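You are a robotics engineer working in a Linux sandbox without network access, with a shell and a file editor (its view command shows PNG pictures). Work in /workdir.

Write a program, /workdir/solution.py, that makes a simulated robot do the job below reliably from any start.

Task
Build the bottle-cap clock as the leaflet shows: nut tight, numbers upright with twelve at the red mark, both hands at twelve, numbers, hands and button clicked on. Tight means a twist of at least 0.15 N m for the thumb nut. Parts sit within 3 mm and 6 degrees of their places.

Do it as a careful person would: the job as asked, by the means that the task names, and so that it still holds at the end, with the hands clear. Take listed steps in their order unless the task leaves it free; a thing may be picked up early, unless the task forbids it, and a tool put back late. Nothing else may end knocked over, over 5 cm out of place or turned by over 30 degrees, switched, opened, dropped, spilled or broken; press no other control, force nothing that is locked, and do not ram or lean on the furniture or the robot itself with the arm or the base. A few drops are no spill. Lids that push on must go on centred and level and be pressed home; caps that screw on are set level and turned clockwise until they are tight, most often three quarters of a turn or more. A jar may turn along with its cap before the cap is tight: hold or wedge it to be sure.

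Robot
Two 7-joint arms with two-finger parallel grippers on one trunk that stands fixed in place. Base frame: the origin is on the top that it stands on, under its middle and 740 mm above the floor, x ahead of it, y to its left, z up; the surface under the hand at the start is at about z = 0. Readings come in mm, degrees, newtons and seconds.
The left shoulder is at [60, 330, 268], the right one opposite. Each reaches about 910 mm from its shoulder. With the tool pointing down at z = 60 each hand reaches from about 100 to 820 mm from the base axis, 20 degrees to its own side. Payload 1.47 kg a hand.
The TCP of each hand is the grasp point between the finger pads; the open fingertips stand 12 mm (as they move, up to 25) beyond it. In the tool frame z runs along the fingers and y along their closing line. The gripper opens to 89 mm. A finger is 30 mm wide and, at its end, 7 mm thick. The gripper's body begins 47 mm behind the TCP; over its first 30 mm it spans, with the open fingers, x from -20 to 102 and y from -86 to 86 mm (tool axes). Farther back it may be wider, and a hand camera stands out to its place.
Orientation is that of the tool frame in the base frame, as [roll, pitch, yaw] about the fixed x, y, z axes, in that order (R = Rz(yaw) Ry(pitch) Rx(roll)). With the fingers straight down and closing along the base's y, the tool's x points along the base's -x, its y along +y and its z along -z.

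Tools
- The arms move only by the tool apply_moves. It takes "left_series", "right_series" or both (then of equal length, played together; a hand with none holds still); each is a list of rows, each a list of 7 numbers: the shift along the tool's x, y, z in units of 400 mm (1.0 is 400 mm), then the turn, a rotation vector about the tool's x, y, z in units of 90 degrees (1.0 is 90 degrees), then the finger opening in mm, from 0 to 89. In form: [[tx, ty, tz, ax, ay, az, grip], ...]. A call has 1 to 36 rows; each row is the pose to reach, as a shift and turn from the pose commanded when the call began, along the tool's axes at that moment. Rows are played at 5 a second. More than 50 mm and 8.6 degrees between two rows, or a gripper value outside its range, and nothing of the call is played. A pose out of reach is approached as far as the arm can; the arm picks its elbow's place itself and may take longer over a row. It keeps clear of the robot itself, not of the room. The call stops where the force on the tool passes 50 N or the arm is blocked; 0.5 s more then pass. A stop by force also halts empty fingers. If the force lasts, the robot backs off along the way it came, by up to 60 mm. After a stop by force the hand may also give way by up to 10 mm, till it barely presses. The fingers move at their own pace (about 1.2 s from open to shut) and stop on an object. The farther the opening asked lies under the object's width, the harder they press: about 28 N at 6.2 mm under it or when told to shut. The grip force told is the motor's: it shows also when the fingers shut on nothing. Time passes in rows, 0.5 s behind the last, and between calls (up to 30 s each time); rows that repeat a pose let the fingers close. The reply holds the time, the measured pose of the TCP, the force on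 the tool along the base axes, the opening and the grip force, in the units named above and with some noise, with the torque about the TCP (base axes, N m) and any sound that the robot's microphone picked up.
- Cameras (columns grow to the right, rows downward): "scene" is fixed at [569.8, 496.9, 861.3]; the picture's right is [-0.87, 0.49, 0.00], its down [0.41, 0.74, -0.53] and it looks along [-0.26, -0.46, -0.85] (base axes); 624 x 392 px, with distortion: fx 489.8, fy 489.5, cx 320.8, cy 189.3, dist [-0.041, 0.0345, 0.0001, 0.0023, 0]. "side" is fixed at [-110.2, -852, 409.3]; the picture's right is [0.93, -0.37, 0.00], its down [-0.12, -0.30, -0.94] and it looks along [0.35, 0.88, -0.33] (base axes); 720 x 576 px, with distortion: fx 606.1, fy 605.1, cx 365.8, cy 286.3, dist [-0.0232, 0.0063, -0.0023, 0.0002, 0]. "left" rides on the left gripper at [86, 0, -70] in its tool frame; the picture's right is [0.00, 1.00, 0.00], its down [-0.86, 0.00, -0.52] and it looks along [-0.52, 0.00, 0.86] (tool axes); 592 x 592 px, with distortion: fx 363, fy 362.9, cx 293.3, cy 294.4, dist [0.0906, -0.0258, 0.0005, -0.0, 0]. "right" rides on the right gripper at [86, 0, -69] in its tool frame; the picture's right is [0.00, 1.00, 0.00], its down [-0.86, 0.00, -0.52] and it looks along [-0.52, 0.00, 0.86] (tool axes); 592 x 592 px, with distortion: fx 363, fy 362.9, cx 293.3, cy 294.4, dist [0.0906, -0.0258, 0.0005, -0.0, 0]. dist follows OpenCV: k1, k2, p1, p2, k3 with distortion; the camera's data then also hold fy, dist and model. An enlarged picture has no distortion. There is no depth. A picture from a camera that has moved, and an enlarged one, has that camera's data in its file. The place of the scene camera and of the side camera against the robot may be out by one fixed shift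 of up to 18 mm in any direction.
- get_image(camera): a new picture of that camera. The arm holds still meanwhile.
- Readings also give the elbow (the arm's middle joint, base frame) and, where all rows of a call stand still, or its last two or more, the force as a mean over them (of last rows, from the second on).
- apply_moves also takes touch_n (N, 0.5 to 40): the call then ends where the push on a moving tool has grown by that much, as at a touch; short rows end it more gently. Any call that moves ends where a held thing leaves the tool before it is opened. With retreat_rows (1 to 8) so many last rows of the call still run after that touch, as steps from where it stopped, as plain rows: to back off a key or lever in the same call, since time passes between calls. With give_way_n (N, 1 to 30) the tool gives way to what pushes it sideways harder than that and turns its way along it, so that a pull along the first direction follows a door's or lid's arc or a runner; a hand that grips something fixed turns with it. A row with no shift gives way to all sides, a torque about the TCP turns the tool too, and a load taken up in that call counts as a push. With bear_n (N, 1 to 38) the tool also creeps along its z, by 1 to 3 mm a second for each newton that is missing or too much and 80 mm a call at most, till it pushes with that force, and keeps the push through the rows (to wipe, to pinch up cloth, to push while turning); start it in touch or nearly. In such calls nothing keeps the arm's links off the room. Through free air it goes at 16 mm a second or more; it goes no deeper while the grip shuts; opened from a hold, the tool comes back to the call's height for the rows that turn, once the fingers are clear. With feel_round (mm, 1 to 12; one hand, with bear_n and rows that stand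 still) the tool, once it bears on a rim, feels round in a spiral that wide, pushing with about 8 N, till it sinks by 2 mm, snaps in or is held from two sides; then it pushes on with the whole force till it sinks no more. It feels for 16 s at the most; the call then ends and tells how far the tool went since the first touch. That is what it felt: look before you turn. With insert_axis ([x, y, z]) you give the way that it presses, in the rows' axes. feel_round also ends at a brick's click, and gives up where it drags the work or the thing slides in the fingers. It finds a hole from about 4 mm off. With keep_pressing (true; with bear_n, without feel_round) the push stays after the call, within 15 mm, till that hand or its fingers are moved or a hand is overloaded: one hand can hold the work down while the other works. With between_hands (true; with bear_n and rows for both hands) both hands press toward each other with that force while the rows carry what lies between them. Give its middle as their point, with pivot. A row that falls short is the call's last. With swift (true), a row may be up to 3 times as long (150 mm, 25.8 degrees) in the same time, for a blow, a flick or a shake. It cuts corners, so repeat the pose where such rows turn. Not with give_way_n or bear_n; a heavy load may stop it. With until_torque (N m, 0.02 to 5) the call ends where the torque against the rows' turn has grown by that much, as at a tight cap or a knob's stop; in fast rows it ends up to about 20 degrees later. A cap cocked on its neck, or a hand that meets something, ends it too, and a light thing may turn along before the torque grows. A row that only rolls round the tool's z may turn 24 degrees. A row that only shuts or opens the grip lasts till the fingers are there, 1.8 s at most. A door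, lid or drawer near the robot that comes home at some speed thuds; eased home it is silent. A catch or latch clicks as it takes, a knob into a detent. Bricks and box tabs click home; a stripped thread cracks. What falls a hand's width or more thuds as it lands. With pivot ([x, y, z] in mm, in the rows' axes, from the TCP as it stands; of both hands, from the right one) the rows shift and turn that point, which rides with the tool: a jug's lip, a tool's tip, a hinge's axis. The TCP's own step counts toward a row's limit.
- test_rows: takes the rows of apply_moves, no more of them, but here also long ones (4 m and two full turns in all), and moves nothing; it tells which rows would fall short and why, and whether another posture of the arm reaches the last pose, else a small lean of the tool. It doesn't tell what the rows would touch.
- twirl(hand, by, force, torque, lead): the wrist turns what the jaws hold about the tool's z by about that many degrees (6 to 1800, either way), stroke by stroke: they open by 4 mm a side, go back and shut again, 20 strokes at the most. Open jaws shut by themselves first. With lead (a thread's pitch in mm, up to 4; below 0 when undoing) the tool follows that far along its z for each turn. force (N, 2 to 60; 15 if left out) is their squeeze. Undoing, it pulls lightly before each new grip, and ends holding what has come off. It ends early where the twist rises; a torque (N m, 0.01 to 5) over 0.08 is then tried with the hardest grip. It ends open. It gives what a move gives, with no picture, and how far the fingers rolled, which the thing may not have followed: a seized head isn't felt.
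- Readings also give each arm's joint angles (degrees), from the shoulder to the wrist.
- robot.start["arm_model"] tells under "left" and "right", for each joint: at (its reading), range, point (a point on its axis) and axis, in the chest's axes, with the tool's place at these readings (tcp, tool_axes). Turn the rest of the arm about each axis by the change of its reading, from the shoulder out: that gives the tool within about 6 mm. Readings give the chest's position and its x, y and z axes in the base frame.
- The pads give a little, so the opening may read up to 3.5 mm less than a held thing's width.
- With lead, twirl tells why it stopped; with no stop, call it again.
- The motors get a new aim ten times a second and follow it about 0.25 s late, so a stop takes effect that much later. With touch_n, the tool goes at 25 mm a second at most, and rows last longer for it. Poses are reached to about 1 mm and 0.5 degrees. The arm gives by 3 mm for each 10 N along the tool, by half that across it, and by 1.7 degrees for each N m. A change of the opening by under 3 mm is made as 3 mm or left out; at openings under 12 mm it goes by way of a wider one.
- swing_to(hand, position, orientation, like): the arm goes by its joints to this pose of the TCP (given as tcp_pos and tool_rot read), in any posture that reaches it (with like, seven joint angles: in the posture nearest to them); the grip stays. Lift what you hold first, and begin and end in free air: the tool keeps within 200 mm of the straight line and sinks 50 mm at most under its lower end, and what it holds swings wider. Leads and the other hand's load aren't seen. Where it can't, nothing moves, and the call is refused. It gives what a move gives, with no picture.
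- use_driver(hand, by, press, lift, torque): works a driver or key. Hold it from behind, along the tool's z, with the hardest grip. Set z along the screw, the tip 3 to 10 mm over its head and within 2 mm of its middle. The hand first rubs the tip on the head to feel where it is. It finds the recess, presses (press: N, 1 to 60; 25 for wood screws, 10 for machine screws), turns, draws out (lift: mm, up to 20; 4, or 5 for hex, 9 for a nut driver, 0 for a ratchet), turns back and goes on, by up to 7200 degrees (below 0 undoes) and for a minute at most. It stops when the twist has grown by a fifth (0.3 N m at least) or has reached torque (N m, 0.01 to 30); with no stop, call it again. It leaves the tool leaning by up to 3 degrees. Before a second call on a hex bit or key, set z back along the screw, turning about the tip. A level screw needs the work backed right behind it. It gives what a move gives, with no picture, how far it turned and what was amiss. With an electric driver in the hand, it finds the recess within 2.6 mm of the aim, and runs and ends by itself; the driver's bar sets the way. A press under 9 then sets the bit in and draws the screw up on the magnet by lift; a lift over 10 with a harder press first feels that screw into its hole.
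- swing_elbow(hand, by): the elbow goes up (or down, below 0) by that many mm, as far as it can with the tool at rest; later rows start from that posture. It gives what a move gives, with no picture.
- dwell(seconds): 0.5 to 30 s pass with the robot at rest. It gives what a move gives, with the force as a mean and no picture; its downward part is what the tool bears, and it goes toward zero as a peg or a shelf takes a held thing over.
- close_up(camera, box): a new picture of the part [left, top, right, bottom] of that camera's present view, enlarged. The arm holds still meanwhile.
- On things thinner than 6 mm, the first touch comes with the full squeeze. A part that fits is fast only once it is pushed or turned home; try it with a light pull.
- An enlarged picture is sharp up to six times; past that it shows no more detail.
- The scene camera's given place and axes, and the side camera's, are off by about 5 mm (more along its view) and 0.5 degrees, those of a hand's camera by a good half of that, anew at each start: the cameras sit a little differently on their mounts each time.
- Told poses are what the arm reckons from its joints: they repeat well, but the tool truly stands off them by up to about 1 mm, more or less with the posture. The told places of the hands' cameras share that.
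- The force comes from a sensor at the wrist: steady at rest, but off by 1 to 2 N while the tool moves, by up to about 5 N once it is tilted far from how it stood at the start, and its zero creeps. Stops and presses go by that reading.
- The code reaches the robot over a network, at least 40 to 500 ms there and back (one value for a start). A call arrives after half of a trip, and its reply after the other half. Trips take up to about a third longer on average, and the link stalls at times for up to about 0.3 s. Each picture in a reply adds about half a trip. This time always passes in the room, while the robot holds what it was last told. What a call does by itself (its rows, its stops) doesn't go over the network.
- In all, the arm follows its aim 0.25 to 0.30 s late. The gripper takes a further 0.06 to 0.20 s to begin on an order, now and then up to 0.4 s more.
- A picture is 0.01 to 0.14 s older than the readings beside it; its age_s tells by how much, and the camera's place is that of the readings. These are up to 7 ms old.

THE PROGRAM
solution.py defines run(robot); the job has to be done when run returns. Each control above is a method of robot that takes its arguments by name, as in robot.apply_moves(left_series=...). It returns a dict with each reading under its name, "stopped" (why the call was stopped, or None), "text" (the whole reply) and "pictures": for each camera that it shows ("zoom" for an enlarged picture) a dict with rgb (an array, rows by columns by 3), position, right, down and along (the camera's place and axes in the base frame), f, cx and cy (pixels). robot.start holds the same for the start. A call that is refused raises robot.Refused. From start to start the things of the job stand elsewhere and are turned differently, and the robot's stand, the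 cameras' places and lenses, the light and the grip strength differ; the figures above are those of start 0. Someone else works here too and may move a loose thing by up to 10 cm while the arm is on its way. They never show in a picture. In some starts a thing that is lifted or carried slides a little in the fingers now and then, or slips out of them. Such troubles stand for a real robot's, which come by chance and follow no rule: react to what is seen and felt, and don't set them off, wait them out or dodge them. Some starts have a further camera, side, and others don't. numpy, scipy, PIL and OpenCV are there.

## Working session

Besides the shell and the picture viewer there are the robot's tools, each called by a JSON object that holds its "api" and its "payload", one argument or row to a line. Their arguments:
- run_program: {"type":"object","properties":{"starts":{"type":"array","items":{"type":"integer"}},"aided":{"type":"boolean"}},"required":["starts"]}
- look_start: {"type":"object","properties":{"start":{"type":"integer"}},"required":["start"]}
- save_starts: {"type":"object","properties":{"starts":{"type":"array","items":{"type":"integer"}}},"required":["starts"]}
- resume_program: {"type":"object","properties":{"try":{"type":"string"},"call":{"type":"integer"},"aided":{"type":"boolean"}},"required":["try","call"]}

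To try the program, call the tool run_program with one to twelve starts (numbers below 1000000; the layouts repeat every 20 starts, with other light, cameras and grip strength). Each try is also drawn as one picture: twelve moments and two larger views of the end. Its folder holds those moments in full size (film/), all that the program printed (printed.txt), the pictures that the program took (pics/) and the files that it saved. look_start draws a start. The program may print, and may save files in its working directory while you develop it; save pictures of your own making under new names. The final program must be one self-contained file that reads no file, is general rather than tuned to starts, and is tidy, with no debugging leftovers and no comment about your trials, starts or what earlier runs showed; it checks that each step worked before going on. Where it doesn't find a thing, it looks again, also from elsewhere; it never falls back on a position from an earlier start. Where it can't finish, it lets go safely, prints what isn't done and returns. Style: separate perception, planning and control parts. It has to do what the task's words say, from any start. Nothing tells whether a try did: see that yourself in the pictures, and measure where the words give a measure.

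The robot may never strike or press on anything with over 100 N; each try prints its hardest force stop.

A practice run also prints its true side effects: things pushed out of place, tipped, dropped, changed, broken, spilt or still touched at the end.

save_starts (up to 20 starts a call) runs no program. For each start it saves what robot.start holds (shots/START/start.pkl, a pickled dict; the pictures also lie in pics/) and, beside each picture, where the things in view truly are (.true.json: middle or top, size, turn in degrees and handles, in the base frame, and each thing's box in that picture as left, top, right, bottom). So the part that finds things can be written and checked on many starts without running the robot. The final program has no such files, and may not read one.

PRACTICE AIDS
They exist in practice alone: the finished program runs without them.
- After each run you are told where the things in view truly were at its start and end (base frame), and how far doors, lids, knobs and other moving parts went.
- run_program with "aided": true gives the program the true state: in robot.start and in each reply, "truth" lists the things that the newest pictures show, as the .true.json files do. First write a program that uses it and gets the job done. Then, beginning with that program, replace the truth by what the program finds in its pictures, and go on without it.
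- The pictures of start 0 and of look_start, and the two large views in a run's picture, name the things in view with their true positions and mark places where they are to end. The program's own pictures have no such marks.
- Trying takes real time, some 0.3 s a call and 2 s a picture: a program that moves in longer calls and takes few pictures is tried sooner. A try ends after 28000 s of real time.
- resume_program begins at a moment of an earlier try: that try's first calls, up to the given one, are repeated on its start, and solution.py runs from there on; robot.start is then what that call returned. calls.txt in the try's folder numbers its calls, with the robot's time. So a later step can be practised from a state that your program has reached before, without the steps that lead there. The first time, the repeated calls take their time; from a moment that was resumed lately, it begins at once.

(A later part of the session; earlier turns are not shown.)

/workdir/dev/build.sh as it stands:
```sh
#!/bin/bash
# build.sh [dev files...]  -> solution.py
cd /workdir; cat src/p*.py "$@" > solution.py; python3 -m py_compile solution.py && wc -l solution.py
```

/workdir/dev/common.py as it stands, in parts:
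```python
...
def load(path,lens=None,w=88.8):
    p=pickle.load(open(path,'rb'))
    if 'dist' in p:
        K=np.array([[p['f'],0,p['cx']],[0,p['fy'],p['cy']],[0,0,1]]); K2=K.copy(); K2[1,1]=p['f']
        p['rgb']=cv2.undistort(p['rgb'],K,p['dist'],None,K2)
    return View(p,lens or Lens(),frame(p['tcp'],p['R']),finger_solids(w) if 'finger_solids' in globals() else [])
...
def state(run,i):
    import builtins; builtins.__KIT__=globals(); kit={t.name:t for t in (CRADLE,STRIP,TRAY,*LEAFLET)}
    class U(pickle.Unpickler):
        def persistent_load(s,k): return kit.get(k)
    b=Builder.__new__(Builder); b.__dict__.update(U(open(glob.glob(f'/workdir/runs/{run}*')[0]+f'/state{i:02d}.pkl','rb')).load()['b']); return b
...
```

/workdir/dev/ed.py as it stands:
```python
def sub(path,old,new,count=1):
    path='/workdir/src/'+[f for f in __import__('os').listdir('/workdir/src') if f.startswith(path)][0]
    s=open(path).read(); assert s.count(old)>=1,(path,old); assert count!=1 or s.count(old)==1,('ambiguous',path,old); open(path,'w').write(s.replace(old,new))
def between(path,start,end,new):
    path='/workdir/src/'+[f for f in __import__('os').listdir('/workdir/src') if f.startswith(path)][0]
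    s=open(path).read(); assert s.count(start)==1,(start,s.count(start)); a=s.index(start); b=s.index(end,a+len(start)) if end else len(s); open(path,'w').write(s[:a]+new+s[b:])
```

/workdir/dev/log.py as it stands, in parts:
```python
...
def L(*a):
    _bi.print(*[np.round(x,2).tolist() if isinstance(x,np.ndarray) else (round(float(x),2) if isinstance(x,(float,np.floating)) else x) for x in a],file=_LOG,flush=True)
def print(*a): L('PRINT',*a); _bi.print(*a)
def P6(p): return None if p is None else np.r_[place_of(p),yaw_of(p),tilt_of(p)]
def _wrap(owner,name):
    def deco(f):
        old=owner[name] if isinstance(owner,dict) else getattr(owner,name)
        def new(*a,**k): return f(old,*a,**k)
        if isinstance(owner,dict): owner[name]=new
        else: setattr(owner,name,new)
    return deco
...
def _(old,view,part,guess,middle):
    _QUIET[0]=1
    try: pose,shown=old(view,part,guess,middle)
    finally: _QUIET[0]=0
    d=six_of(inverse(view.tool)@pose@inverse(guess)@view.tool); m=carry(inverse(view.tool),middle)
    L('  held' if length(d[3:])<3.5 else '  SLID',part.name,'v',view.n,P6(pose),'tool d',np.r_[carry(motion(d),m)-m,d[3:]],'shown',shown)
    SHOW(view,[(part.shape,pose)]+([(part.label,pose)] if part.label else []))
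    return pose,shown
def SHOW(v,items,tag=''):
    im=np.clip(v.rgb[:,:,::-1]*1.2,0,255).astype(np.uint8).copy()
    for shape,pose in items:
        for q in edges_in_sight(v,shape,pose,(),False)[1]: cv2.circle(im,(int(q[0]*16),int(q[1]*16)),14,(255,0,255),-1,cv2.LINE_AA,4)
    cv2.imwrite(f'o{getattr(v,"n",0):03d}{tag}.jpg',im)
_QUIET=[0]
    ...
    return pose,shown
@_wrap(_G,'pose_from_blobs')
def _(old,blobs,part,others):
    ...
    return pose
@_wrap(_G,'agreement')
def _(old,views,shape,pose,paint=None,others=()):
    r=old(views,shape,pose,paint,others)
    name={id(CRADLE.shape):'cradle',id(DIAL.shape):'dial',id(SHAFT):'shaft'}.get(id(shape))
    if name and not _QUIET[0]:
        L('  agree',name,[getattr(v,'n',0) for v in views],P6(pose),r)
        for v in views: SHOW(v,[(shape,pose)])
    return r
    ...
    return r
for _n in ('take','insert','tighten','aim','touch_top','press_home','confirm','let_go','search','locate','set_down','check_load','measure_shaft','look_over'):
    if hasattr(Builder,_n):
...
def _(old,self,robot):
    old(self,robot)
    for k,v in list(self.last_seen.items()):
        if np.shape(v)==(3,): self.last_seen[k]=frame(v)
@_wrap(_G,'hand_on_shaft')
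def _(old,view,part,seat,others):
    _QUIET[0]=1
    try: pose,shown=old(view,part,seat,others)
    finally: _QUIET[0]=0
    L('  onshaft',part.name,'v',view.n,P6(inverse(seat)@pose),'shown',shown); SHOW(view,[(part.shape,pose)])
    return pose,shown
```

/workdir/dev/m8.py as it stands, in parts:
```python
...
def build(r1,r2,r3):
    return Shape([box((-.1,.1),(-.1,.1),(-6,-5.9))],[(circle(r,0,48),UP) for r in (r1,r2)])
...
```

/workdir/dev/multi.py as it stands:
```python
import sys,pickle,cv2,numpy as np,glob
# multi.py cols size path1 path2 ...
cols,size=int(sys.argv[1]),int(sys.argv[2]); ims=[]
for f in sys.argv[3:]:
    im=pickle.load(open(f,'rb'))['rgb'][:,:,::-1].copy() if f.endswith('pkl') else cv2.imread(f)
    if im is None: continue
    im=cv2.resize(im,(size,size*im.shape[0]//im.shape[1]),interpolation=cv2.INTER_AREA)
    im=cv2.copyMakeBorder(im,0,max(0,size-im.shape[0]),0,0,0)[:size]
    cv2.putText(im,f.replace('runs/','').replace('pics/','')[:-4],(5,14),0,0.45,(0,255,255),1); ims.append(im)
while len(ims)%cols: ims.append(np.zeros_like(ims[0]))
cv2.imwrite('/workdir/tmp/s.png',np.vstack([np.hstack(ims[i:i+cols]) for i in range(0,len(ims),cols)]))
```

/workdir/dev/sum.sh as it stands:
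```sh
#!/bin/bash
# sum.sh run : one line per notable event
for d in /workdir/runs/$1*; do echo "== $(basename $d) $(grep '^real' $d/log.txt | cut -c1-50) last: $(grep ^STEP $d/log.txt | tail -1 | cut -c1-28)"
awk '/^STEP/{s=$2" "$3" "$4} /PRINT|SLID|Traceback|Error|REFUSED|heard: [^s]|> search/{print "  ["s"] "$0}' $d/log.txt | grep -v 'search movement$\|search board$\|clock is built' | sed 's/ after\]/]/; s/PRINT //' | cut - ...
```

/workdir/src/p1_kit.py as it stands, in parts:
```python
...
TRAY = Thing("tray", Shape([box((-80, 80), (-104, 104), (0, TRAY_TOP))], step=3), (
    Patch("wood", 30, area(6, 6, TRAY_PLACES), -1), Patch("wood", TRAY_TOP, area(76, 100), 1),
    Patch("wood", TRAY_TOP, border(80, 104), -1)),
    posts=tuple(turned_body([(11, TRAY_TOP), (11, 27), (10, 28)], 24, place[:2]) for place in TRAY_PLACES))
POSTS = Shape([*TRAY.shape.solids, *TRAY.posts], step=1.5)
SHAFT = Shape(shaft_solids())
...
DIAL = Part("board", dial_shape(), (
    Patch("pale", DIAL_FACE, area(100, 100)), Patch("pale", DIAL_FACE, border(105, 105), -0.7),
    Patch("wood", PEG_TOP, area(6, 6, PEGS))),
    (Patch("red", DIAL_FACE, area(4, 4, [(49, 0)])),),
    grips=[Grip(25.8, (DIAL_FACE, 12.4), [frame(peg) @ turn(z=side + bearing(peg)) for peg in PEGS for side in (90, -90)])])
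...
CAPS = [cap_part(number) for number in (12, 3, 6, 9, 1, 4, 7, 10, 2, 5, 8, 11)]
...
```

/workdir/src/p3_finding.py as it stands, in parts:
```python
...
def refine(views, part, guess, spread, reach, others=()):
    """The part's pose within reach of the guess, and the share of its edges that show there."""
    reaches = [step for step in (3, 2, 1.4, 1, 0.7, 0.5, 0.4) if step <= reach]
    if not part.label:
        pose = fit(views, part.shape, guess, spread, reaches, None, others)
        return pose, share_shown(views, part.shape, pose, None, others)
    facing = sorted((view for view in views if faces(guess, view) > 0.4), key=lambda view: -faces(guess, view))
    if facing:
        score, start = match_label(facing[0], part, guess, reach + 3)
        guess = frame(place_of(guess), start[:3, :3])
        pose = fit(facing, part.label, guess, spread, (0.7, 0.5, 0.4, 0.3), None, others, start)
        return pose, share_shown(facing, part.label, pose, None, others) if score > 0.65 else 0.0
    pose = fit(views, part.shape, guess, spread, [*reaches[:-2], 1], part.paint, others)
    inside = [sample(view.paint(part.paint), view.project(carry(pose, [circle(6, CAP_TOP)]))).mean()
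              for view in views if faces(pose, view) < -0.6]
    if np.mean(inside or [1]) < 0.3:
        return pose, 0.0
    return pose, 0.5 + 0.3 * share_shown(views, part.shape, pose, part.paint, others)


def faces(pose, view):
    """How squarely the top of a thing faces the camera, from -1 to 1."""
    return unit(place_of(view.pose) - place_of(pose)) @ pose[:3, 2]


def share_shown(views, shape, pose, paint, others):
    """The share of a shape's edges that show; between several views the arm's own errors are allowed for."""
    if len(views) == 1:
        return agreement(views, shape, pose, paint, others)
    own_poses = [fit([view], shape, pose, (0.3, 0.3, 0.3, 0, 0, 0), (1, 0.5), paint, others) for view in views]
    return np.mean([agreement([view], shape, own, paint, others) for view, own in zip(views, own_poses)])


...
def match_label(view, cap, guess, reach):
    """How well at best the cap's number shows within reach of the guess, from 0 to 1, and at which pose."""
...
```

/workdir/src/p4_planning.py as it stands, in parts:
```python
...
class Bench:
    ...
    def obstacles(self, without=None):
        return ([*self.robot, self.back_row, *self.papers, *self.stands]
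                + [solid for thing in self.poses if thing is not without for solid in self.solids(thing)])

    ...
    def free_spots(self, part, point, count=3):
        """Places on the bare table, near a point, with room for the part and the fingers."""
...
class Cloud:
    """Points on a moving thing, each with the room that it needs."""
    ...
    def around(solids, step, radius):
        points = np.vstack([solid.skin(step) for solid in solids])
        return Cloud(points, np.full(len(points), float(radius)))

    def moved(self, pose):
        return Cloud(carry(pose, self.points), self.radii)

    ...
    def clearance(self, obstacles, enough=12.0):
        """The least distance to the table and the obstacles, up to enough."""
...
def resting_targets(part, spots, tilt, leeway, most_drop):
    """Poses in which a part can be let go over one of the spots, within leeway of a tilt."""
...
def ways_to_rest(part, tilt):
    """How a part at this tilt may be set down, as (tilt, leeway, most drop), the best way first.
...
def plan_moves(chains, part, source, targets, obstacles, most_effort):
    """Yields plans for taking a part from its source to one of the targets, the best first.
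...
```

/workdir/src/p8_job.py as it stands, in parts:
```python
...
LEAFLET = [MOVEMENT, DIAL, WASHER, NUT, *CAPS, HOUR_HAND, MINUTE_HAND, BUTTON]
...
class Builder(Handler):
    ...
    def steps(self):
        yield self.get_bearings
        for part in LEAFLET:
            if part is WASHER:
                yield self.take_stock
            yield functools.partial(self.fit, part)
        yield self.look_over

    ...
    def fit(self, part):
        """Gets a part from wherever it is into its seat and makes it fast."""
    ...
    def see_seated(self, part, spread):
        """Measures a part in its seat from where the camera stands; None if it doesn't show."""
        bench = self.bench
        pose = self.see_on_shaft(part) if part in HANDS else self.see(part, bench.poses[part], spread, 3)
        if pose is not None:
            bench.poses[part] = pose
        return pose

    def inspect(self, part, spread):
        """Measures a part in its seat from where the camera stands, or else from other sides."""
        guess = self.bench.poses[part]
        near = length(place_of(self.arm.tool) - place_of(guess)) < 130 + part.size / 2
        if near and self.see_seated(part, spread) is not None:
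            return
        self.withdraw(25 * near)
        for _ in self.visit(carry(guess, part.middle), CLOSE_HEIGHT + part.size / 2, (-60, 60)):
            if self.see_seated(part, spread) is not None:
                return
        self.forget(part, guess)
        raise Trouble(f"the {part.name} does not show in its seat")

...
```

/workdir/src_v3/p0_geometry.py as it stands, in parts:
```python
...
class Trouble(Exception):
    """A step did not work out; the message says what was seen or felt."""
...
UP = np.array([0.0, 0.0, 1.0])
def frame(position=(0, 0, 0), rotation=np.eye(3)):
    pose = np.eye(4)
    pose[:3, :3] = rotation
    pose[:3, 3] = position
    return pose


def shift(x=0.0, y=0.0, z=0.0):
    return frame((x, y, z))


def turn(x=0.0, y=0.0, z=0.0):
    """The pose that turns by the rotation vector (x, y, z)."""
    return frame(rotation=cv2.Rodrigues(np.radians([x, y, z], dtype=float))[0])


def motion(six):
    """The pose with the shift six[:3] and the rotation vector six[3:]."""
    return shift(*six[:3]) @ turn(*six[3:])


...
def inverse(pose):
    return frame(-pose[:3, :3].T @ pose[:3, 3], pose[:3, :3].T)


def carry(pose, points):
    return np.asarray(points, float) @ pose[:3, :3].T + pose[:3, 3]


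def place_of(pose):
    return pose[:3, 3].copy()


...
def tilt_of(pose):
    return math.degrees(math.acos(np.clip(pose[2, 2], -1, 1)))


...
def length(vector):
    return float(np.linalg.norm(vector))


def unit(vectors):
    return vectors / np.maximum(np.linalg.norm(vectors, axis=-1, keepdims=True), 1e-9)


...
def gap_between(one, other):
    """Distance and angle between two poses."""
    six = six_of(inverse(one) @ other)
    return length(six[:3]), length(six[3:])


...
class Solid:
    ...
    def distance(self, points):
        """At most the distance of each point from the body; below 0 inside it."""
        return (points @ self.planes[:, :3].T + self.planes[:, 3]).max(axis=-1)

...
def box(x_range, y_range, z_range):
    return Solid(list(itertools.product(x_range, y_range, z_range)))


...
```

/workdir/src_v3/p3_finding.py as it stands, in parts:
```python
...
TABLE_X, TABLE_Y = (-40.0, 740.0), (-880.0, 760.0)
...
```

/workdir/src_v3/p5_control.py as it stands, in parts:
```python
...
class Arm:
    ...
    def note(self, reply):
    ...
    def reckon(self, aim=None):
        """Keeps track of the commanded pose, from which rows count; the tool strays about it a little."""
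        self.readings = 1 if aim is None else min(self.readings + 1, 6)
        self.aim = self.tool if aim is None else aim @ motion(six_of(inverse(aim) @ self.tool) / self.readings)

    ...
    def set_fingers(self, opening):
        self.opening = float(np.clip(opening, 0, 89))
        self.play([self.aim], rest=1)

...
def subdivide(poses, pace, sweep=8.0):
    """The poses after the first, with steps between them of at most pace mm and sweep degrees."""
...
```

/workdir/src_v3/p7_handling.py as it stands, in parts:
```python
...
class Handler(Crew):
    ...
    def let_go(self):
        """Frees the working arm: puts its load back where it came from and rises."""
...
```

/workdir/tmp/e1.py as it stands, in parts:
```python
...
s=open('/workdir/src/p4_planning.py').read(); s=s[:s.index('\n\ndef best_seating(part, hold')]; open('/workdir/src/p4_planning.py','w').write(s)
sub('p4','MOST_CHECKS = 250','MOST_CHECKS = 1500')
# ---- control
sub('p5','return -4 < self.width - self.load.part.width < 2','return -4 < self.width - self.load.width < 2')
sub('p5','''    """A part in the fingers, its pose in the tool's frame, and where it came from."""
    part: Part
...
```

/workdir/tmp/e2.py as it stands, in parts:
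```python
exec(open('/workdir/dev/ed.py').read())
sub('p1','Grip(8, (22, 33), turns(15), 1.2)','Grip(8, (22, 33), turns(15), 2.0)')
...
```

View /workdir/tmp/s.png

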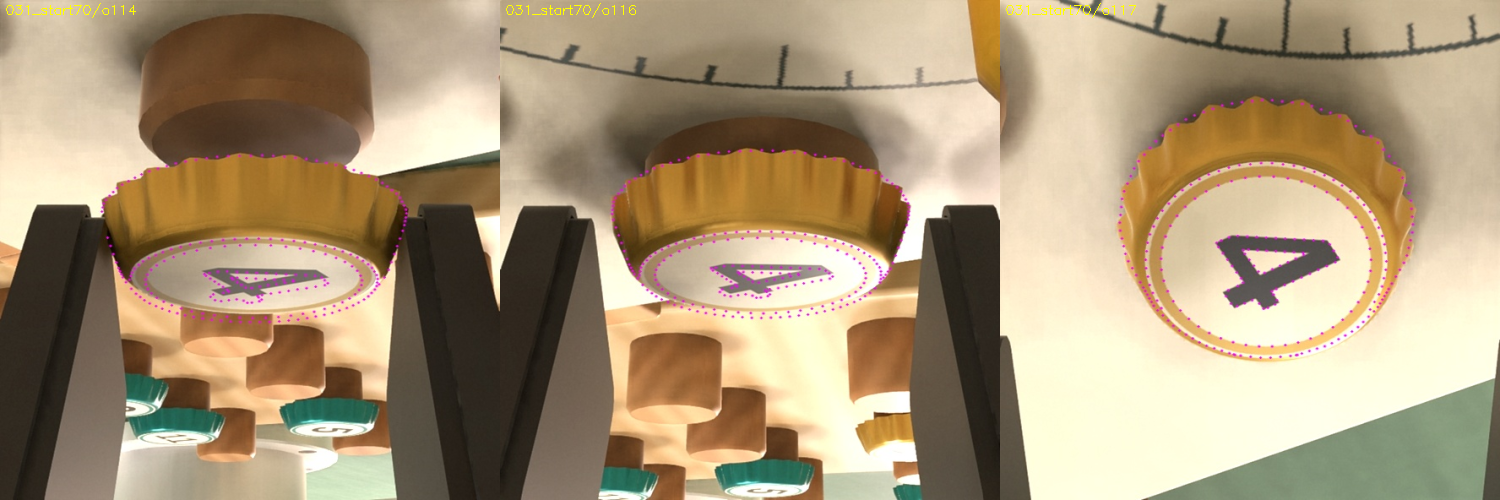

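```bash
cd /workdir && python3 - <<'E'
exec(open('/workdir/dev/ed.py').read())
between('p3','    facing = sorted((view for view','    inside = [','''    facing = sorted((view for view in views if faces(guess, view) > 0.25), key=lambda view: -faces(guess, view))
    if facing:
        score, start = match_label(facing[0], part, guess, reach + 3)
        if score > 0.65:
            pose = fit(facing, part.label, frame(place_of(guess), start[:3, :3]), spread, (0.7, 0.5, 0.4, 0.3), None, others, start)
            return pose, share_shown(facing, part.label, pose, None, others)
        if faces(guess, facing[0]) > 0.4:
            return guess, 0.0
    pose = fit(views, part.shape, guess, (*spread[:5], 0), [*reaches[:-2], 1], part.paint, others)
''')
sub('p8','''        near = length(place_of(self.arm.tool) - place_of(guess)) < 130 + part.size / 2
        if near and self.see_seated(part, spread) is not None:
''','''        near = length(place_of(self.arm.tool) - place_of(guess)) < 130 + part.size / 2
        steep = unit(place_of(self.arm.tool @ self.arm.mount) - place_of(guess))[2] > 0.5
        if near and steep and self.see_seated(part, spread) is not None:
''')
E
cat > dev/fall.py <<'E'
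exec(open('/workdir/dev/common.py').read())
import time
def upgrade(b):
    b.bench.back_row=box((BACK_ROW + 15, TABLE_X[1] + 100), TABLE_Y, (0, 230)); b.bench.stands=b.bench.stands[:3]; return b
def settle(part,pose,obs,rng,iters):
    cloud=Cloud.around(part.shape.solids,1.5,0); mid=part.middle
    obs=[s for s in obs if s.distance(place_of(pose)*(1,1,0)+20*UP)<90]
    ok=lambda p: cloud.moved(p).clearance(obs,2)>=0
    while ok(shift(z=-0.5)@pose): pose=shift(z=-0.5)@pose
    for _ in range(iters):
        c=frame(carry(pose,mid)); d=np.r_[rng.normal(0,0.4,2),-abs(rng.normal(0,0.4)),rng.normal(0,2.5,3)]
        if -d[2]<0.5*length(d[:2]): continue
        p=c@motion(d)@inverse(c)@pose
        if ok(p): pose=p
    return pose
def first_plan(b,part):
    bench=b.bench; src=bench.poses[part]
    spots=bench.free_spots(part,place_of(src))
    for way in ways_to_rest(part,tilt_of(src)):
        p=next(plan_moves(b.chains,part,shift(z=part.graze)@src,resting_targets(part,spots,*way),bench.obstacles(part),5),None)
        if p: return p,way
    return None,None
if __name__=='__main__':
    rng=np.random.default_rng(int(sys.argv[1]))
    for k in range(int(sys.argv[2])):
        run=rng.choice(['031_start69','031_start70','031_start77','031_start66']); step=int(rng.integers(6,18)); b=upgrade(state(run,step)); part=LEAFLET[step-2]
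        b.arm=b.arms['right']; base=b.bench.poses[TRAY]; b.bench.poses.pop(part)
        xy=carry(base,(rng.uniform(-85,85),rng.uniform(-105,105),60)) if sys.argv[3]=='tray' else carry(b.bench.poses[DIAL],(rng.uniform(-125,125),rng.uniform(-125,125),60))
        pose=settle(part,frame(xy)@turn(*rng.normal(0,15,2))@turn(z=rng.uniform(0,360))@turn(x=180*(rng.random()<0.15)),b.bench.obstacles(),rng,2500)
        b.bench.poses[part]=pose; t=time.time(); p,way=first_plan(b,part); out=''
        if not p:
            near=[c for c in CAPS if c is not part and c not in b.bench.fitted and length(place_of(b.bench.poses[c])-place_of(pose))<60]
            for c in near: b.bench.poses.pop(c)
            p,way=first_plan(b,part); out=f'after removing {len(near)}'
        print(run,step,carry(inverse(base if sys.argv[3]=='tray' else b.bench.poses[DIAL]),carry(pose,part.middle)).round(),'tilt',round(tilt_of(pose)),out,'NONE' if not p else ('lean',round(180-tilt_of(pose@p.grasp)),p.room,way),'%.0fs'%(time.time()-t),flush=True)
E
(timeout 500 python3 dev/fall.py 1 22 tray > tmp/a.txt & timeout 500 python3 dev/fall.py 2 22 board > tmp/b.txt; wait); cat tmp/a.txt; echo; cat tmp/b.txt
```

```text
031_start70 12 [ 84. -76.  13.] tilt 41  ('lean', 41, 8.0, (0, 70, 3)) 7s
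031_start69 12 [-70.  88.  24.] tilt 38 after removing 0 NONE 5s
031_start70 16 [-27.  36.  16.] tilt 179  ('lean', 1, 8.0, (180, 30, 3)) 3s
031_start66 8 [-12. -19.  32.] tilt 19  ('lean', 19, 8.0, (0, 70, 3)) 5s
031_start69 7 [57. 81. 31.] tilt 0  ('lean', 0, 8.0, (0, 70, 3)) 2s
031_start77 16 [-58. -86.  31.] tilt 2  ('lean', 18, 8.0, (0, 70, 3)) 5s
031_start77 17 [43. 44. 23.] tilt 136  ('lean', 47, 8.0, (0, 70, 3)) 3s
031_start66 11 [  85. -101.   12.] tilt 38  ('lean', 38, 8.0, (0, 70, 3)) 6s
031_start77 7 [-26.  59.  15.] tilt 0 after removing 3 NONE 31s
031_start77 16 [-87.  73.  11.] tilt 33 after removing 0 NONE 6s
031_start70 9 [ 49. -76.  33.] tilt 0  ('lean', 10, 8.0, (0, 70, 3)) 5s
031_start69 13 [  66. -110.   12.] tilt 37  ('lean', 37, 8.0, (0, 70, 3)) 8s
031_start70 6 [-23.  16.  23.] tilt 31  ('lean', 10, 8.0, (0, 70, 3)) 13s
031_start70 15 [-0. 68. 31.] tilt 7  ('lean', 7, 8.0, (0, 70, 3)) 4s
031_start77 13 [-10. -51.  15.] tilt 0  ('lean', 0, 4.0, (0, 70, 3)) 12s
031_start77 17 [ 62. -34.  30.] tilt 35  ('lean', 35, 8.0, (0, 70, 3)) 5s
031_start66 13 [  8. -80.  31.] tilt 6  ('lean', 4, 8.0, (0, 70, 3)) 3s
031_start70 16 [14. 37. 25.] tilt 42  ('lean', 32, 8.0, (0, 70, 3)) 12s
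031_start66 14 [ 31. -21.  24.] tilt 35  ('lean', 35, 8.0, (0, 70, 3)) 11s
031_start66 9 [-25.  -9.  15.] tilt 180 after removing 3 NONE 41s
031_start77 13 [78. 92. 15.] tilt 1  ('lean', 1, 8.0, (0, 70, 3)) 2s
031_start69 6 [ 53. -79.  33.] tilt 0  ('lean', 0, 8.0, (0, 70, 3)) 2s

031_start66 9 [-48.  83.  16.] tilt 31  ('lean', 22, 8.0, (0, 70, 3)) 8s
031_start70 9 [101.  87.   9.] tilt 3  ('lean', 3, 8.0, (0, 70, 3)) 4s
031_start70 15 [-50. -21.   9.] tilt 1  ('lean', 1, 8.0, (0, 70, 3)) 8s
031_start69 9 [-60. -16.  15.] tilt 25  ('lean', 25, 8.0, (0, 70, 3)) 15s
031_start77 16 [ 6. 72. 20.] tilt 8  ('lean', 8, 8.0, (0, 70, 3)) 6s
031_start69 16 [-100.  -66.    8.] tilt 0  ('lean', 0, 8.0, (0, 70, 3)) 3s
031_start66 9 [-62.   8.  15.] tilt 27  ('lean', 27, 8.0, (0, 70, 3)) 13s
031_start66 8 [-112.  -27.   -1.] tilt 65  ('lean', 39, 8.0, (0, 70, 3)) 6s
031_start77 13 [-26. -99.   8.] tilt 179  ('lean', 1, 8.0, (180, 30, 3)) 3s
031_start66 13 [-24. -36.   8.] tilt 0  ('lean', 0, 8.0, (0, 70, 3)) 3s
031_start77 16 [122. -19. -15.] tilt 40  ('lean', 14, 8.0, (0, 70, 3)) 5s
031_start66 6 [-105.  -31.    8.] tilt 6  ('lean', 6, 8.0, (0, 70, 3)) 8s
031_start77 16 [34. -2.  9.] tilt 0  ('lean', 0, 8.0, (0, 70, 3)) 3s
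031_start69 12 [-64.  -1.  16.] tilt 33  ('lean', 33, 8.0, (0, 70, 3)) 12s
031_start69 17 [-68. -36.  20.] tilt 0  ('lean', 0, 8.0, (0, 70, 3)) 2s
031_start77 17 [-119.    2.  -12.] tilt 167  ('lean', 13, 8.0, (180, 30, 3)) 6s
031_start69 12 [-44. 119. -12.] tilt 24  ('lean', 16, 8.0, (0, 70, 3)) 11s
031_start69 13 [49. 12.  8.] tilt 0  ('lean', 0, 8.0, (0, 70, 3)) 3s
031_start77 16 [ 35. 126.  11.] tilt 0  ('lean', 0, 8.0, (0, 70, 3)) 14s
031_start77 14 [ 68. -34.  19.] tilt 0  ('lean', 0, 8.0, (0, 70, 3)) 2s
031_start77 13 [-122.  -42.  -14.] tilt 40  ('lean', 14, 8.0, (0, 70, 3)) 7s
031_start69 6 [-35.   5.   8.] tilt 0  ('lean', 0, 8.0, (0, 70, 3)) 3s
```

```bash
cd /workdir && python3 - <<'E'
s=open('dev/log.py').read()
a=s.index("@_wrap(_G,'pose_from_blobs')"); b=s.index("@_wrap(_G,'agreement')")
s=s[:a]+'''@_wrap(_G,'pose_near')
def _(old,views,part,*a):
    _QUIET[0]=1; t=_tm.process_time()
    try: pose=old(views,part,*a); shown=pose is not None and refine(views,part,pose,(.1,)*6,0.4,a[2])[1]
    finally: _QUIET[0]=0
    L('  near',part.name,[v.n for v in views],P6(pose),'shown',shown,'cpu',_tm.process_time()-t)
    for v in views: SHOW(v,[(part.shape,pose)] if pose is not None else [])
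    return pose
'''+s[b:]
s=s.replace("""    pose,shown=old(view,part,guess,middle)""","""    pose,shown=old(view,part,guess,middle)""")
s=s.replace("""        if np.shape(v)==(3,): self.last_seen[k]=frame(v)
""","""        if np.shape(v)==(3,): self.last_seen[k]=frame(v)
    if not hasattr(self.bench,'back_row'):
        self.bench.back_row=box((BACK_ROW + 15, TABLE_X[1] + 100), TABLE_Y, (0, 230)); self.bench.stands=[s for s in self.bench.stands if abs(s.high[2]-28)>1e-6]
    _RNG[0]=np.random.default_rng(int(abs(sum(robot.start['left_joint angles']))*10)+_OPT.get('seed',0))
    for part in LEAFLET:
        for pat,spec in _OPT.get('drops',{}).items():
            if re.fullmatch(pat,part.name) and _RNG[0].random()<spec[0]: _DROP[part]=_RNG[0].uniform(*spec[1:])
    if _DROP: L('DROPS',{p.name:round(v,2) for p,v in _DROP.items()})
""")
s=s.replace("'look_over'):","'look_over','put_aside','read_caps','clear_round','shove'):")
s+='''
_DROP={}; _RNG=[None]
@_wrap(Arm,'follow')
def _(old,self,way,pace=40.0):
    if self.load and self.load.part in _DROP and length((place_of(way[-1])-place_of(self.aim))[:2])>60:
        f=_DROP.pop(self.load.part); steps=subdivide([self.aim,*way],pace)[:34]
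        d=np.cumsum([length(place_of(b)-place_of(a)) for a,b in zip([self.aim]+steps,steps)])
        k=int(np.searchsorted(d,f*d[-1])); steps=steps[:k+3]; steps+=steps[-1:]*2
        while gap_between(self.aim,steps[-1])[1]>165: steps.pop()
        rows=self.rows(steps); k=max(0,min(k-1,len(steps)-3))
        for r in list(rows.values())[0][k:]: r[6]=min(89,self.load.width+8)
        L('INJECT',self.load.part.name,'at',carry(steps[k]@self.load.hold,self.load.part.middle))
        self.note(self.robot.apply_moves(**rows)); self.reckon(); self.set_fingers(self.opening)
        raise Trouble('INJECTED drop')
    return old(self,way,pace)
@_wrap(Builder,'carry_out')
def _(old,self,step):
    try: return old(self,step)
    except Trouble as e:
        if not _OPT.get('drops') or not hasattr(step,'args') or not step.args[0].number: raise
        L('PRINT SKIPPED',step.args[0].name,str(e)); self.let_go()
'''
s=s.replace("if name and not _QUIET[0]:","if name and not _QUIET[0]:").replace("id(SHAFT):'shaft'","id(SHAFT):'shaft',id(POSTS):'posts'")
open('dev/log.py','w').write(s)
E
cat > dev/res.sh <<'E'
#!/bin/bash
# res.sh run step [stop [extra-json]] : prepare a resume; prints the try and call
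d=$(ls -d /workdir/runs/$1*); s=$(printf %02d $2)
echo "{\"resume\":\"$d/state$s.pkl\",\"stop\":${3:-99}${4:+,$4}}" > /workdir/dev/opt.json
/workdir/dev/build.sh dev/log.py; basename $d; grep "^STEP $2 " $d/log.txt
E
sed -i 's/PRINT|SLID|/PRINT|INJECT |SLID|/' dev/sum.sh
dev/res.sh 031_start69 6 12 '"drops":{"cap.*":[1,0.1,0.9]}'
```

```text
2714 solution.py
031_start69
STEP 6 cap 12 after call 257 real 368
```

{"api": "resume_program", "payload": {
  "try": "031_start69",
  "call": 257
}}

```text
start 69: the program ran to its end; ended at 1539 s after 606 calls; force stops 0; side effects: clock number is still touched; picture: runs/036_start69/film.png
truly, at the start (base frame, mm): clock movement middle [215.0, 521.0, 29.0], turned 102.0 degrees; clock face board middle [426.0, 433.0, 42.0], turned -75.0 degrees; steel washer middle [390.0, -43.0, 21.0], turned -76.0 degrees; number cap middle [104.0, -4.0, 26.0], turned -47.0 degrees; number cap middle [130.0, -49.0, 26.0], turned -84.0 degrees; number cap middle [157.0, -94.0, 26.0], turned -54.0 degrees; number cap middle [184.0, -138.0, 26.0], turned -29.0 degrees; number cap middle [148.0, 22.0, 26.0], turned -69.0 degrees; number cap middle [175.0, -22.0, 26.0], turned -41.0 degrees; number cap middle [202.0, -67.0, 26.0], turned -91.0 degrees; number cap middle [228.0, -112.0, 26.0], turned -51.0 degrees; number cap middle [193.0, 49.0, 26.0], turned -74.0 degrees; number cap middle [220.0, 4.0, 26.0], turned -35.0 degrees; number cap middle [246.0, -40.0, 26.0], turned -65.0 degrees; number cap middle [273.0, -85.0, 26.0], turned -24.0 degrees; thumb nut middle [532.0, 87.0, 5.0], turned 167.0 degrees
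truly, at the end (base frame, mm): clock movement middle [357.0, 200.0, 41.0], turned -91.0 degrees; clock face board middle [346.0, 200.0, 35.0], turned -90.0 degrees; steel washer middle [346.0, 200.0, 34.0], turned -37.0 degrees; number cap middle [104.0, -4.0, 26.0], turned -47.0 degrees; number cap middle [130.0, -49.0, 26.0], turned -84.0 degrees; number cap middle [428.0, 200.0, 40.0], turned -89.0 degrees; number cap middle [184.0, -138.0, 26.0], turned -29.0 degrees; number cap middle [208.0, 581.0, 310.0], turned 75.0 degrees; number cap middle [186.0, -20.0, 24.0], turned -66.0 degrees; number cap middle [202.0, -67.0, 26.0], turned -91.0 degrees; number cap middle [228.0, -112.0, 26.0], turned -51.0 degrees; number cap middle [305.0, 49.0, 3.0], turned 85.0 degrees; number cap middle [220.0, 4.0, 26.0], turned -35.0 degrees; number cap middle [253.0, -32.0, 24.0], turned -62.0 degrees; number cap middle [346.0, 118.0, 40.0], turned -90.0 degrees; thumb nut middle [345.0, 200.0, 39.0], turned -144.0 degrees
Setback: INJECTED drop.
Setback: the cap 12 does not click.
Setback: the cap 12 does not click.
Setback: the cap 12 does not click.
Setback: the cap 12 does not click.
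Setback: the cap 12 does not click.
Setback: the cap 12 does not click.
Setback: the cap 12 does not click.
Setback: INJECTED drop.
Setback: the cap 3 does not click.
Setback: the cap 3 does not click.
Setback: the cap 3 does not click.
Setback: the cap 3 does not click.
Setback: the cap 3 does not click.
Setback: the cap 3 does not click.
Setback: the cap 3 does not click.
Setback: INJECTED drop.
Setback: no grasp of the cap 6 is clear.
Setback: no grasp of the cap 6 is clear.
Setback: the cap 6 does not click.
Setback: the cap 6 does not click.
Setback: the cap 6 does not sit in its place.
Setback: the cap 6 catches above its seat.
Setback: the left arm fell short of its goal.
Giving up: the left arm fell short of its goal.
While clearing the hands: the left arm fell short of its goal.
Not fitted: cap 12, cap 3, cap 6, cap 9, cap 1, cap 4, cap 7, cap 10, cap 2, cap 5, cap 8, cap 11, hour hand, minute hand, button.
```

```bash
cd /workdir; awk '/^STEP/{s=$2} s==6' runs/036_start69/log.txt | grep -v '^    view\|cannot play' | cut -c1-175 | head -90
```

```text
STEP 6 cap 12 after call 257 real 246
  plan cap 12 L grasp [175.3, -22.4, 45.6, -24.5, 0.0] to [428.0, 199.0, 59.9, -75.5, 0.1] part [428.01, 199.0, 37.33, -0.54, 0.05] room 8.0 hold [0.0, -0.0, 22.59] cpu 0.46
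 > take cap 12
    l #261 540.3 [175.3, -22.6, 80.9, -24.3, 0.0] w 39.6 F [0.7, 0.0, 0.0]
  refine cap 12 v [1] [175.19, -22.56, 22.99, 48.93, 0.0] d [-0.22, -0.05, -0.01, 0.0, 0.0, -1.61] shown 1.0
    l #263 541.6 [175.9, -23.4, 58.0, -25.9, 0.0] w 39.6 F [1.0, 0.2, 0.1]
    l #264 543.2 [175.8, -22.3, 45.3, -25.9, 0.0] w 39.6 F [0.9, 0.1, 0.3]
    l #265 545.4 [175.8, -22.2, 45.3, -25.9, 0.0] w 31.0 F [0.9, 0.0, 0.3]
    l #266 546.6 [175.6, -23.1, 59.6, -25.9, 0.0] w 31.0 F [0.9, 0.0, 0.1]
 > insert cap 12
INJECT cap 12 at [196.45, -16.42, 50.61]
    l #268 549.1 [259.8, 10.6, 69.6, -39.3, 0.2] w 39.6 F [0.7, 0.0, 0.1]
    l #269 550.5 [259.7, 10.6, 69.5, -39.3, 0.1] w 23.8 F [0.7, 0.2, 0.1]
PRINT Setback: INJECTED drop.
 > let_go
    l #270 551.6 [259.7, 10.6, 69.5, -39.3, 0.1] w 23.8 F [0.9, -0.1, 0.0]
    l #271 552.6 [259.7, 10.6, 69.5, -39.3, 0.1] w 27.7 F [0.7, -0.1, 0.0]
    l #272 554.3 [260.1, 11.4, 119.3, -39.3, 0.1] w 27.7 F [0.7, -0.1, -0.2]
    l #274 556.5 [259.8, 11.3, 260.4, -39.3, 0.1] w 27.7 F [0.7, -0.1, 0.1]
    l #275 557.7 [259.3, 11.3, 280.5, -58.0, 0.2] w 27.7 F [0.9, -0.1, 0.0]
    l #276 558.8 [259.3, 11.4, 280.3, -57.8, 0.2] w 27.7 F [1.0, -0.1, 0.1]
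 > search cap 12
 > read_caps
    l #278 563.4 [230.4, -30.2, 234.6, 18.8, 0.2] w 88.9 F [0.8, 0.1, 0.2]
  tray [188.04, -45.21, 0.0, 30.57, 0.0] {3: [193.0, 49.0, 23.0, 16.0], 6: [246.0, -40.0, 23.0, 26.0], 9: [148.0, 23.0, 23.0, 21.0], 1: [228.0, -112.0, 23.0, 41.0], 4: [183.0,
    l #281 579.8 [168.7, -87.7, 235.3, -125.5, 0.2] w 88.9 F [0.6, -0.1, 0.0]
    l #282 581.8 [152.6, -69.9, 235.1, -146.0, 0.0] w 88.9 F [0.7, 0.2, 0.5]
  tray [189.07, -45.27, 0.0, 30.55, 0.0] {12: [157.0, -94.0, 23.0, 36.0]}
  plan cap 12 L grasp [156.9, -93.7, 47.1, 35.6, 0.0] to [428.0, 199.0, 61.4, -0.5, 0.1] part [428.01, 199.0, 37.33, -0.54, 0.05] room 8.0 hold [0.0, -0.0, 24.09] cpu 1.27
 > take cap 12
    l #287 590.0 [162.3, -114.2, 181.7, 11.9, 0.1] w 39.6 F [0.6, 0.0, 0.3]
    l #288 591.8 [157.4, -94.2, 82.0, 35.7, 0.2] w 39.6 F [0.9, -0.1, 0.5]
  refine cap 12 v [4] [157.2, -93.54, 23.01, 35.43, 0.0] d [0.32, 0.01, 0.01, 0.0, 0.0, -0.12] shown 0.82
    l #290 593.1 [157.1, -93.4, 59.8, 35.7, 0.1] w 39.6 F [0.8, -0.1, 0.7]
    l #291 594.7 [157.3, -93.7, 46.8, 35.7, 0.2] w 39.6 F [0.6, -0.1, 0.4]
    l #292 596.7 [157.3, -93.7, 46.9, 35.2, 0.2] w 31.7 F [1.1, -0.3, 0.6]
    l #293 597.9 [157.0, -93.8, 61.1, 35.2, 0.3] w 31.7 F [0.8, -0.2, 0.3]
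 > insert cap 12
    l #295 603.2 [428.0, 198.8, 74.6, -0.2, 0.0] w 31.7 F [0.5, 0.1, 0.0]
 > check_load
  held cap 12 v 5 [427.4, 199.24, 50.69, 0.11, 0.5] tool d [-0.65, -0.31, 0.11, 0.69, -0.15, -0.58] shown 0.81
  agree dial [6] [345.96, 200.22, 27.99, -0.55, 0.04] 0.93
    l #298 605.5 [428.7, 199.3, 67.9, -0.9, 0.5] w 31.7 F [0.9, -0.1, 0.6]
    l #299 607.2 [428.8, 199.2, 61.0, -0.9, 0.5] w 31.7 F [0.8, 0.2, 0.5]
    l #300 608.4 [428.8, 199.3, 60.9, -0.9, 0.5] w 35.6 F [0.8, 0.2, 0.1]
 > aim cap 12
  refine cap 12 v [7] [428.35, 199.28, 36.84, -0.6, 0.1] d [0.06, -0.16, -0.25, 0.04, 0.24, -0.01] shown 0.81
  offset cap 12 [0.41, -0.29, 0.06, -0.05]
  offset cap 12 [0.41, -0.29, 0.06, -0.05]
 > touch_top cap 12
    l #302 609.7 [428.2, 199.3, 75.6, -0.9, 0.5] w 35.6 F [0.6, 0.3, -0.2]
    l #303 610.8 [428.3, 199.2, 75.6, -0.9, 0.0] w 35.6 F [0.5, 0.0, 0.1]
    l #304 612.4 [428.3, 199.2, 75.5, -0.9, 0.0] w 0.0 F [0.4, 0.0, 0.2]
    l #305 614.2 [428.1, 199.6, 67.9, -0.9, 0.0] w 0.0 F [0.8, -0.2, 0.4]
 > press_home cap 12
    l #306 616.6 [428.9, 199.1, 67.0, -0.9, 0.1] w 0.0 F [-2.7, 2.2, 11.4]
    l #307 618.9 [429.1, 199.2, 66.7, -0.9, 0.1] w 0.0 F [-6.4, 2.4, 20.2]
    l #308 620.9 [429.2, 199.1, 66.6, -0.9, 0.0] w 0.0 F [-10.9, 4.0, 30.1]
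    l #309 622.4 [429.2, 199.1, 66.5, -0.9, 0.0] w 0.0 F [-12.0, 4.4, 32.3]
    l #310 624.4 [427.6, 199.6, 67.9, -0.9, 0.1] w 0.0 F [1.2, -0.5, 1.8]
    l #311 625.4 [428.4, 199.3, 71.0, -0.9, 0.0] w 0.0 F [0.6, -0.1, 0.3]
    l #312 627.1 [428.4, 199.3, 70.9, -0.9, 0.0] w 38.9 F [0.6, -0.2, 0.3]
    l #313 628.1 [428.1, 199.4, 75.1, -0.9, 0.0] w 38.9 F [0.4, -0.1, 0.2]
PRINT Setback: the cap 12 does not click.
 > let_go
    l #314 629.2 [428.0, 199.4, 75.0, -0.9, 0.0] w 38.9 F [0.5, -0.3, 0.2]
    l #315 630.2 [428.1, 199.4, 75.0, -0.9, 0.0] w 42.8 F [0.5, -0.3, 0.2]
    l #316 631.9 [428.4, 199.8, 125.0, -0.9, 0.0] w 42.8 F [0.7, -0.2, 0.1]
    l #318 633.9 [427.9, 200.1, 260.2, -0.9, 0.0] w 42.8 F [0.4, -0.1, 0.4]
    l #319 635.1 [427.8, 200.3, 279.6, -19.6, 0.0] w 42.8 F [0.3, -0.4, 0.3]
    l #320 636.2 [427.9, 200.3, 279.4, -19.5, 0.0] w 42.8 F [0.2, -0.4, 0.2]
  offset cap 12 [0.41, -0.29, 0.06, -0.05]
 > aim cap 12
    l #321 637.2 [427.9, 200.3, 279.4, -19.5, 0.0] w 42.8 F [0.4, -0.3, 0.2]
    l #323 640.8 [426.1, 211.2, 131.7, -79.5, 0.3] w 60.1 F [0.4, -0.3, 0.5]
  refine cap 12 v [8] [427.7, 199.28, 37.3, -0.42, 0.16] d [-0.65, -0.01, 0.46, 0.05, -0.24, 0.18] shown 0.83
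  offset cap 12 [0.3, 0.17, 0.2, 0.14]
  offset cap 12 [0.3, 0.17, 0.2, 0.14]
 > touch_top cap 12
    l #325 642.1 [426.0, 211.1, 131.8, -79.4, 0.3] w 60.1 F [0.6, -0.3, 0.4]
    l #326 643.7 [427.6, 198.8, 75.2, -79.4, 0.3] w 60.1 F [0.7, -0.1, 0.4]
    l #327 645.5 [427.9, 199.0, 75.3, -79.4, 0.3] w 0.0 F [0.5, -0.2, 0.5]
    l #328 647.4 [427.9, 199.2, 68.0, -79.4, 0.2] w 0.0 F [0.4, 0.0, 0.4]
 > press_home cap 12
    l #329 649.6 [429.1, 198.7, 67.0, -79.4, 0.4] w 0.0 F [-2.0, 0.7, 10.9]
    l #330 651.9 [429.4, 198.6, 66.6, -79.4, 0.4] w 0.0 F [-6.5, 2.3, 20.4]
    l #331 653.9 [429.5, 198.5, 66.6, -79.4, 0.3] w 0.0 F [-11.3, 3.9, 30.5]
    l #332 655.9 [428.2, 199.2, 67.6, -79.4, 0.3] w 0.0 F [1.0, -0.1, 2.0]
    l #333 657.0 [427.8, 199.4, 70.9, -79.4, 0.3] w 0.0 F [0.3, -0.1, 0.5]
    l #334 658.8 [427.8, 199.4, 70.8, -79.4, 0.3] w 38.9 F [0.3, -0.2, 0.4]
```

```bash
cd /workdir && grep -m2 "  tray" runs/036_start69/log.txt; python3 dev/multi.py 3 500 runs/036_start69/o00{1,2,3,4,5,7}.jpg
```

```text
  tray [188.04, -45.21, 0.0, 30.57, 0.0] {3: [193.0, 49.0, 23.0, 16.0], 6: [246.0, -40.0, 23.0, 26.0], 9: [148.0, 23.0, 23.0, 21.0], 1: [228.0, -112.0, 23.0, 41.0], 4: [183.0, -138.0, 23.0, 61.0], 7: [104.0, -4.0, 23.0, 41.0], 10: [220.0, 4.0, 23.0, 56.0], 2: [130.0, -49.0, 23.0, 6.0], 5: [201.0, -67.0, 23.0, 1.0], 8: [272.0, -85.0, 23.0, 66.0], 11: [156.0, -93.0, 23.0, 36.0]}
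  tray [189.07, -45.27, 0.0, 30.55, 0.0] {12: [157.0, -94.0, 23.0, 36.0]}
```

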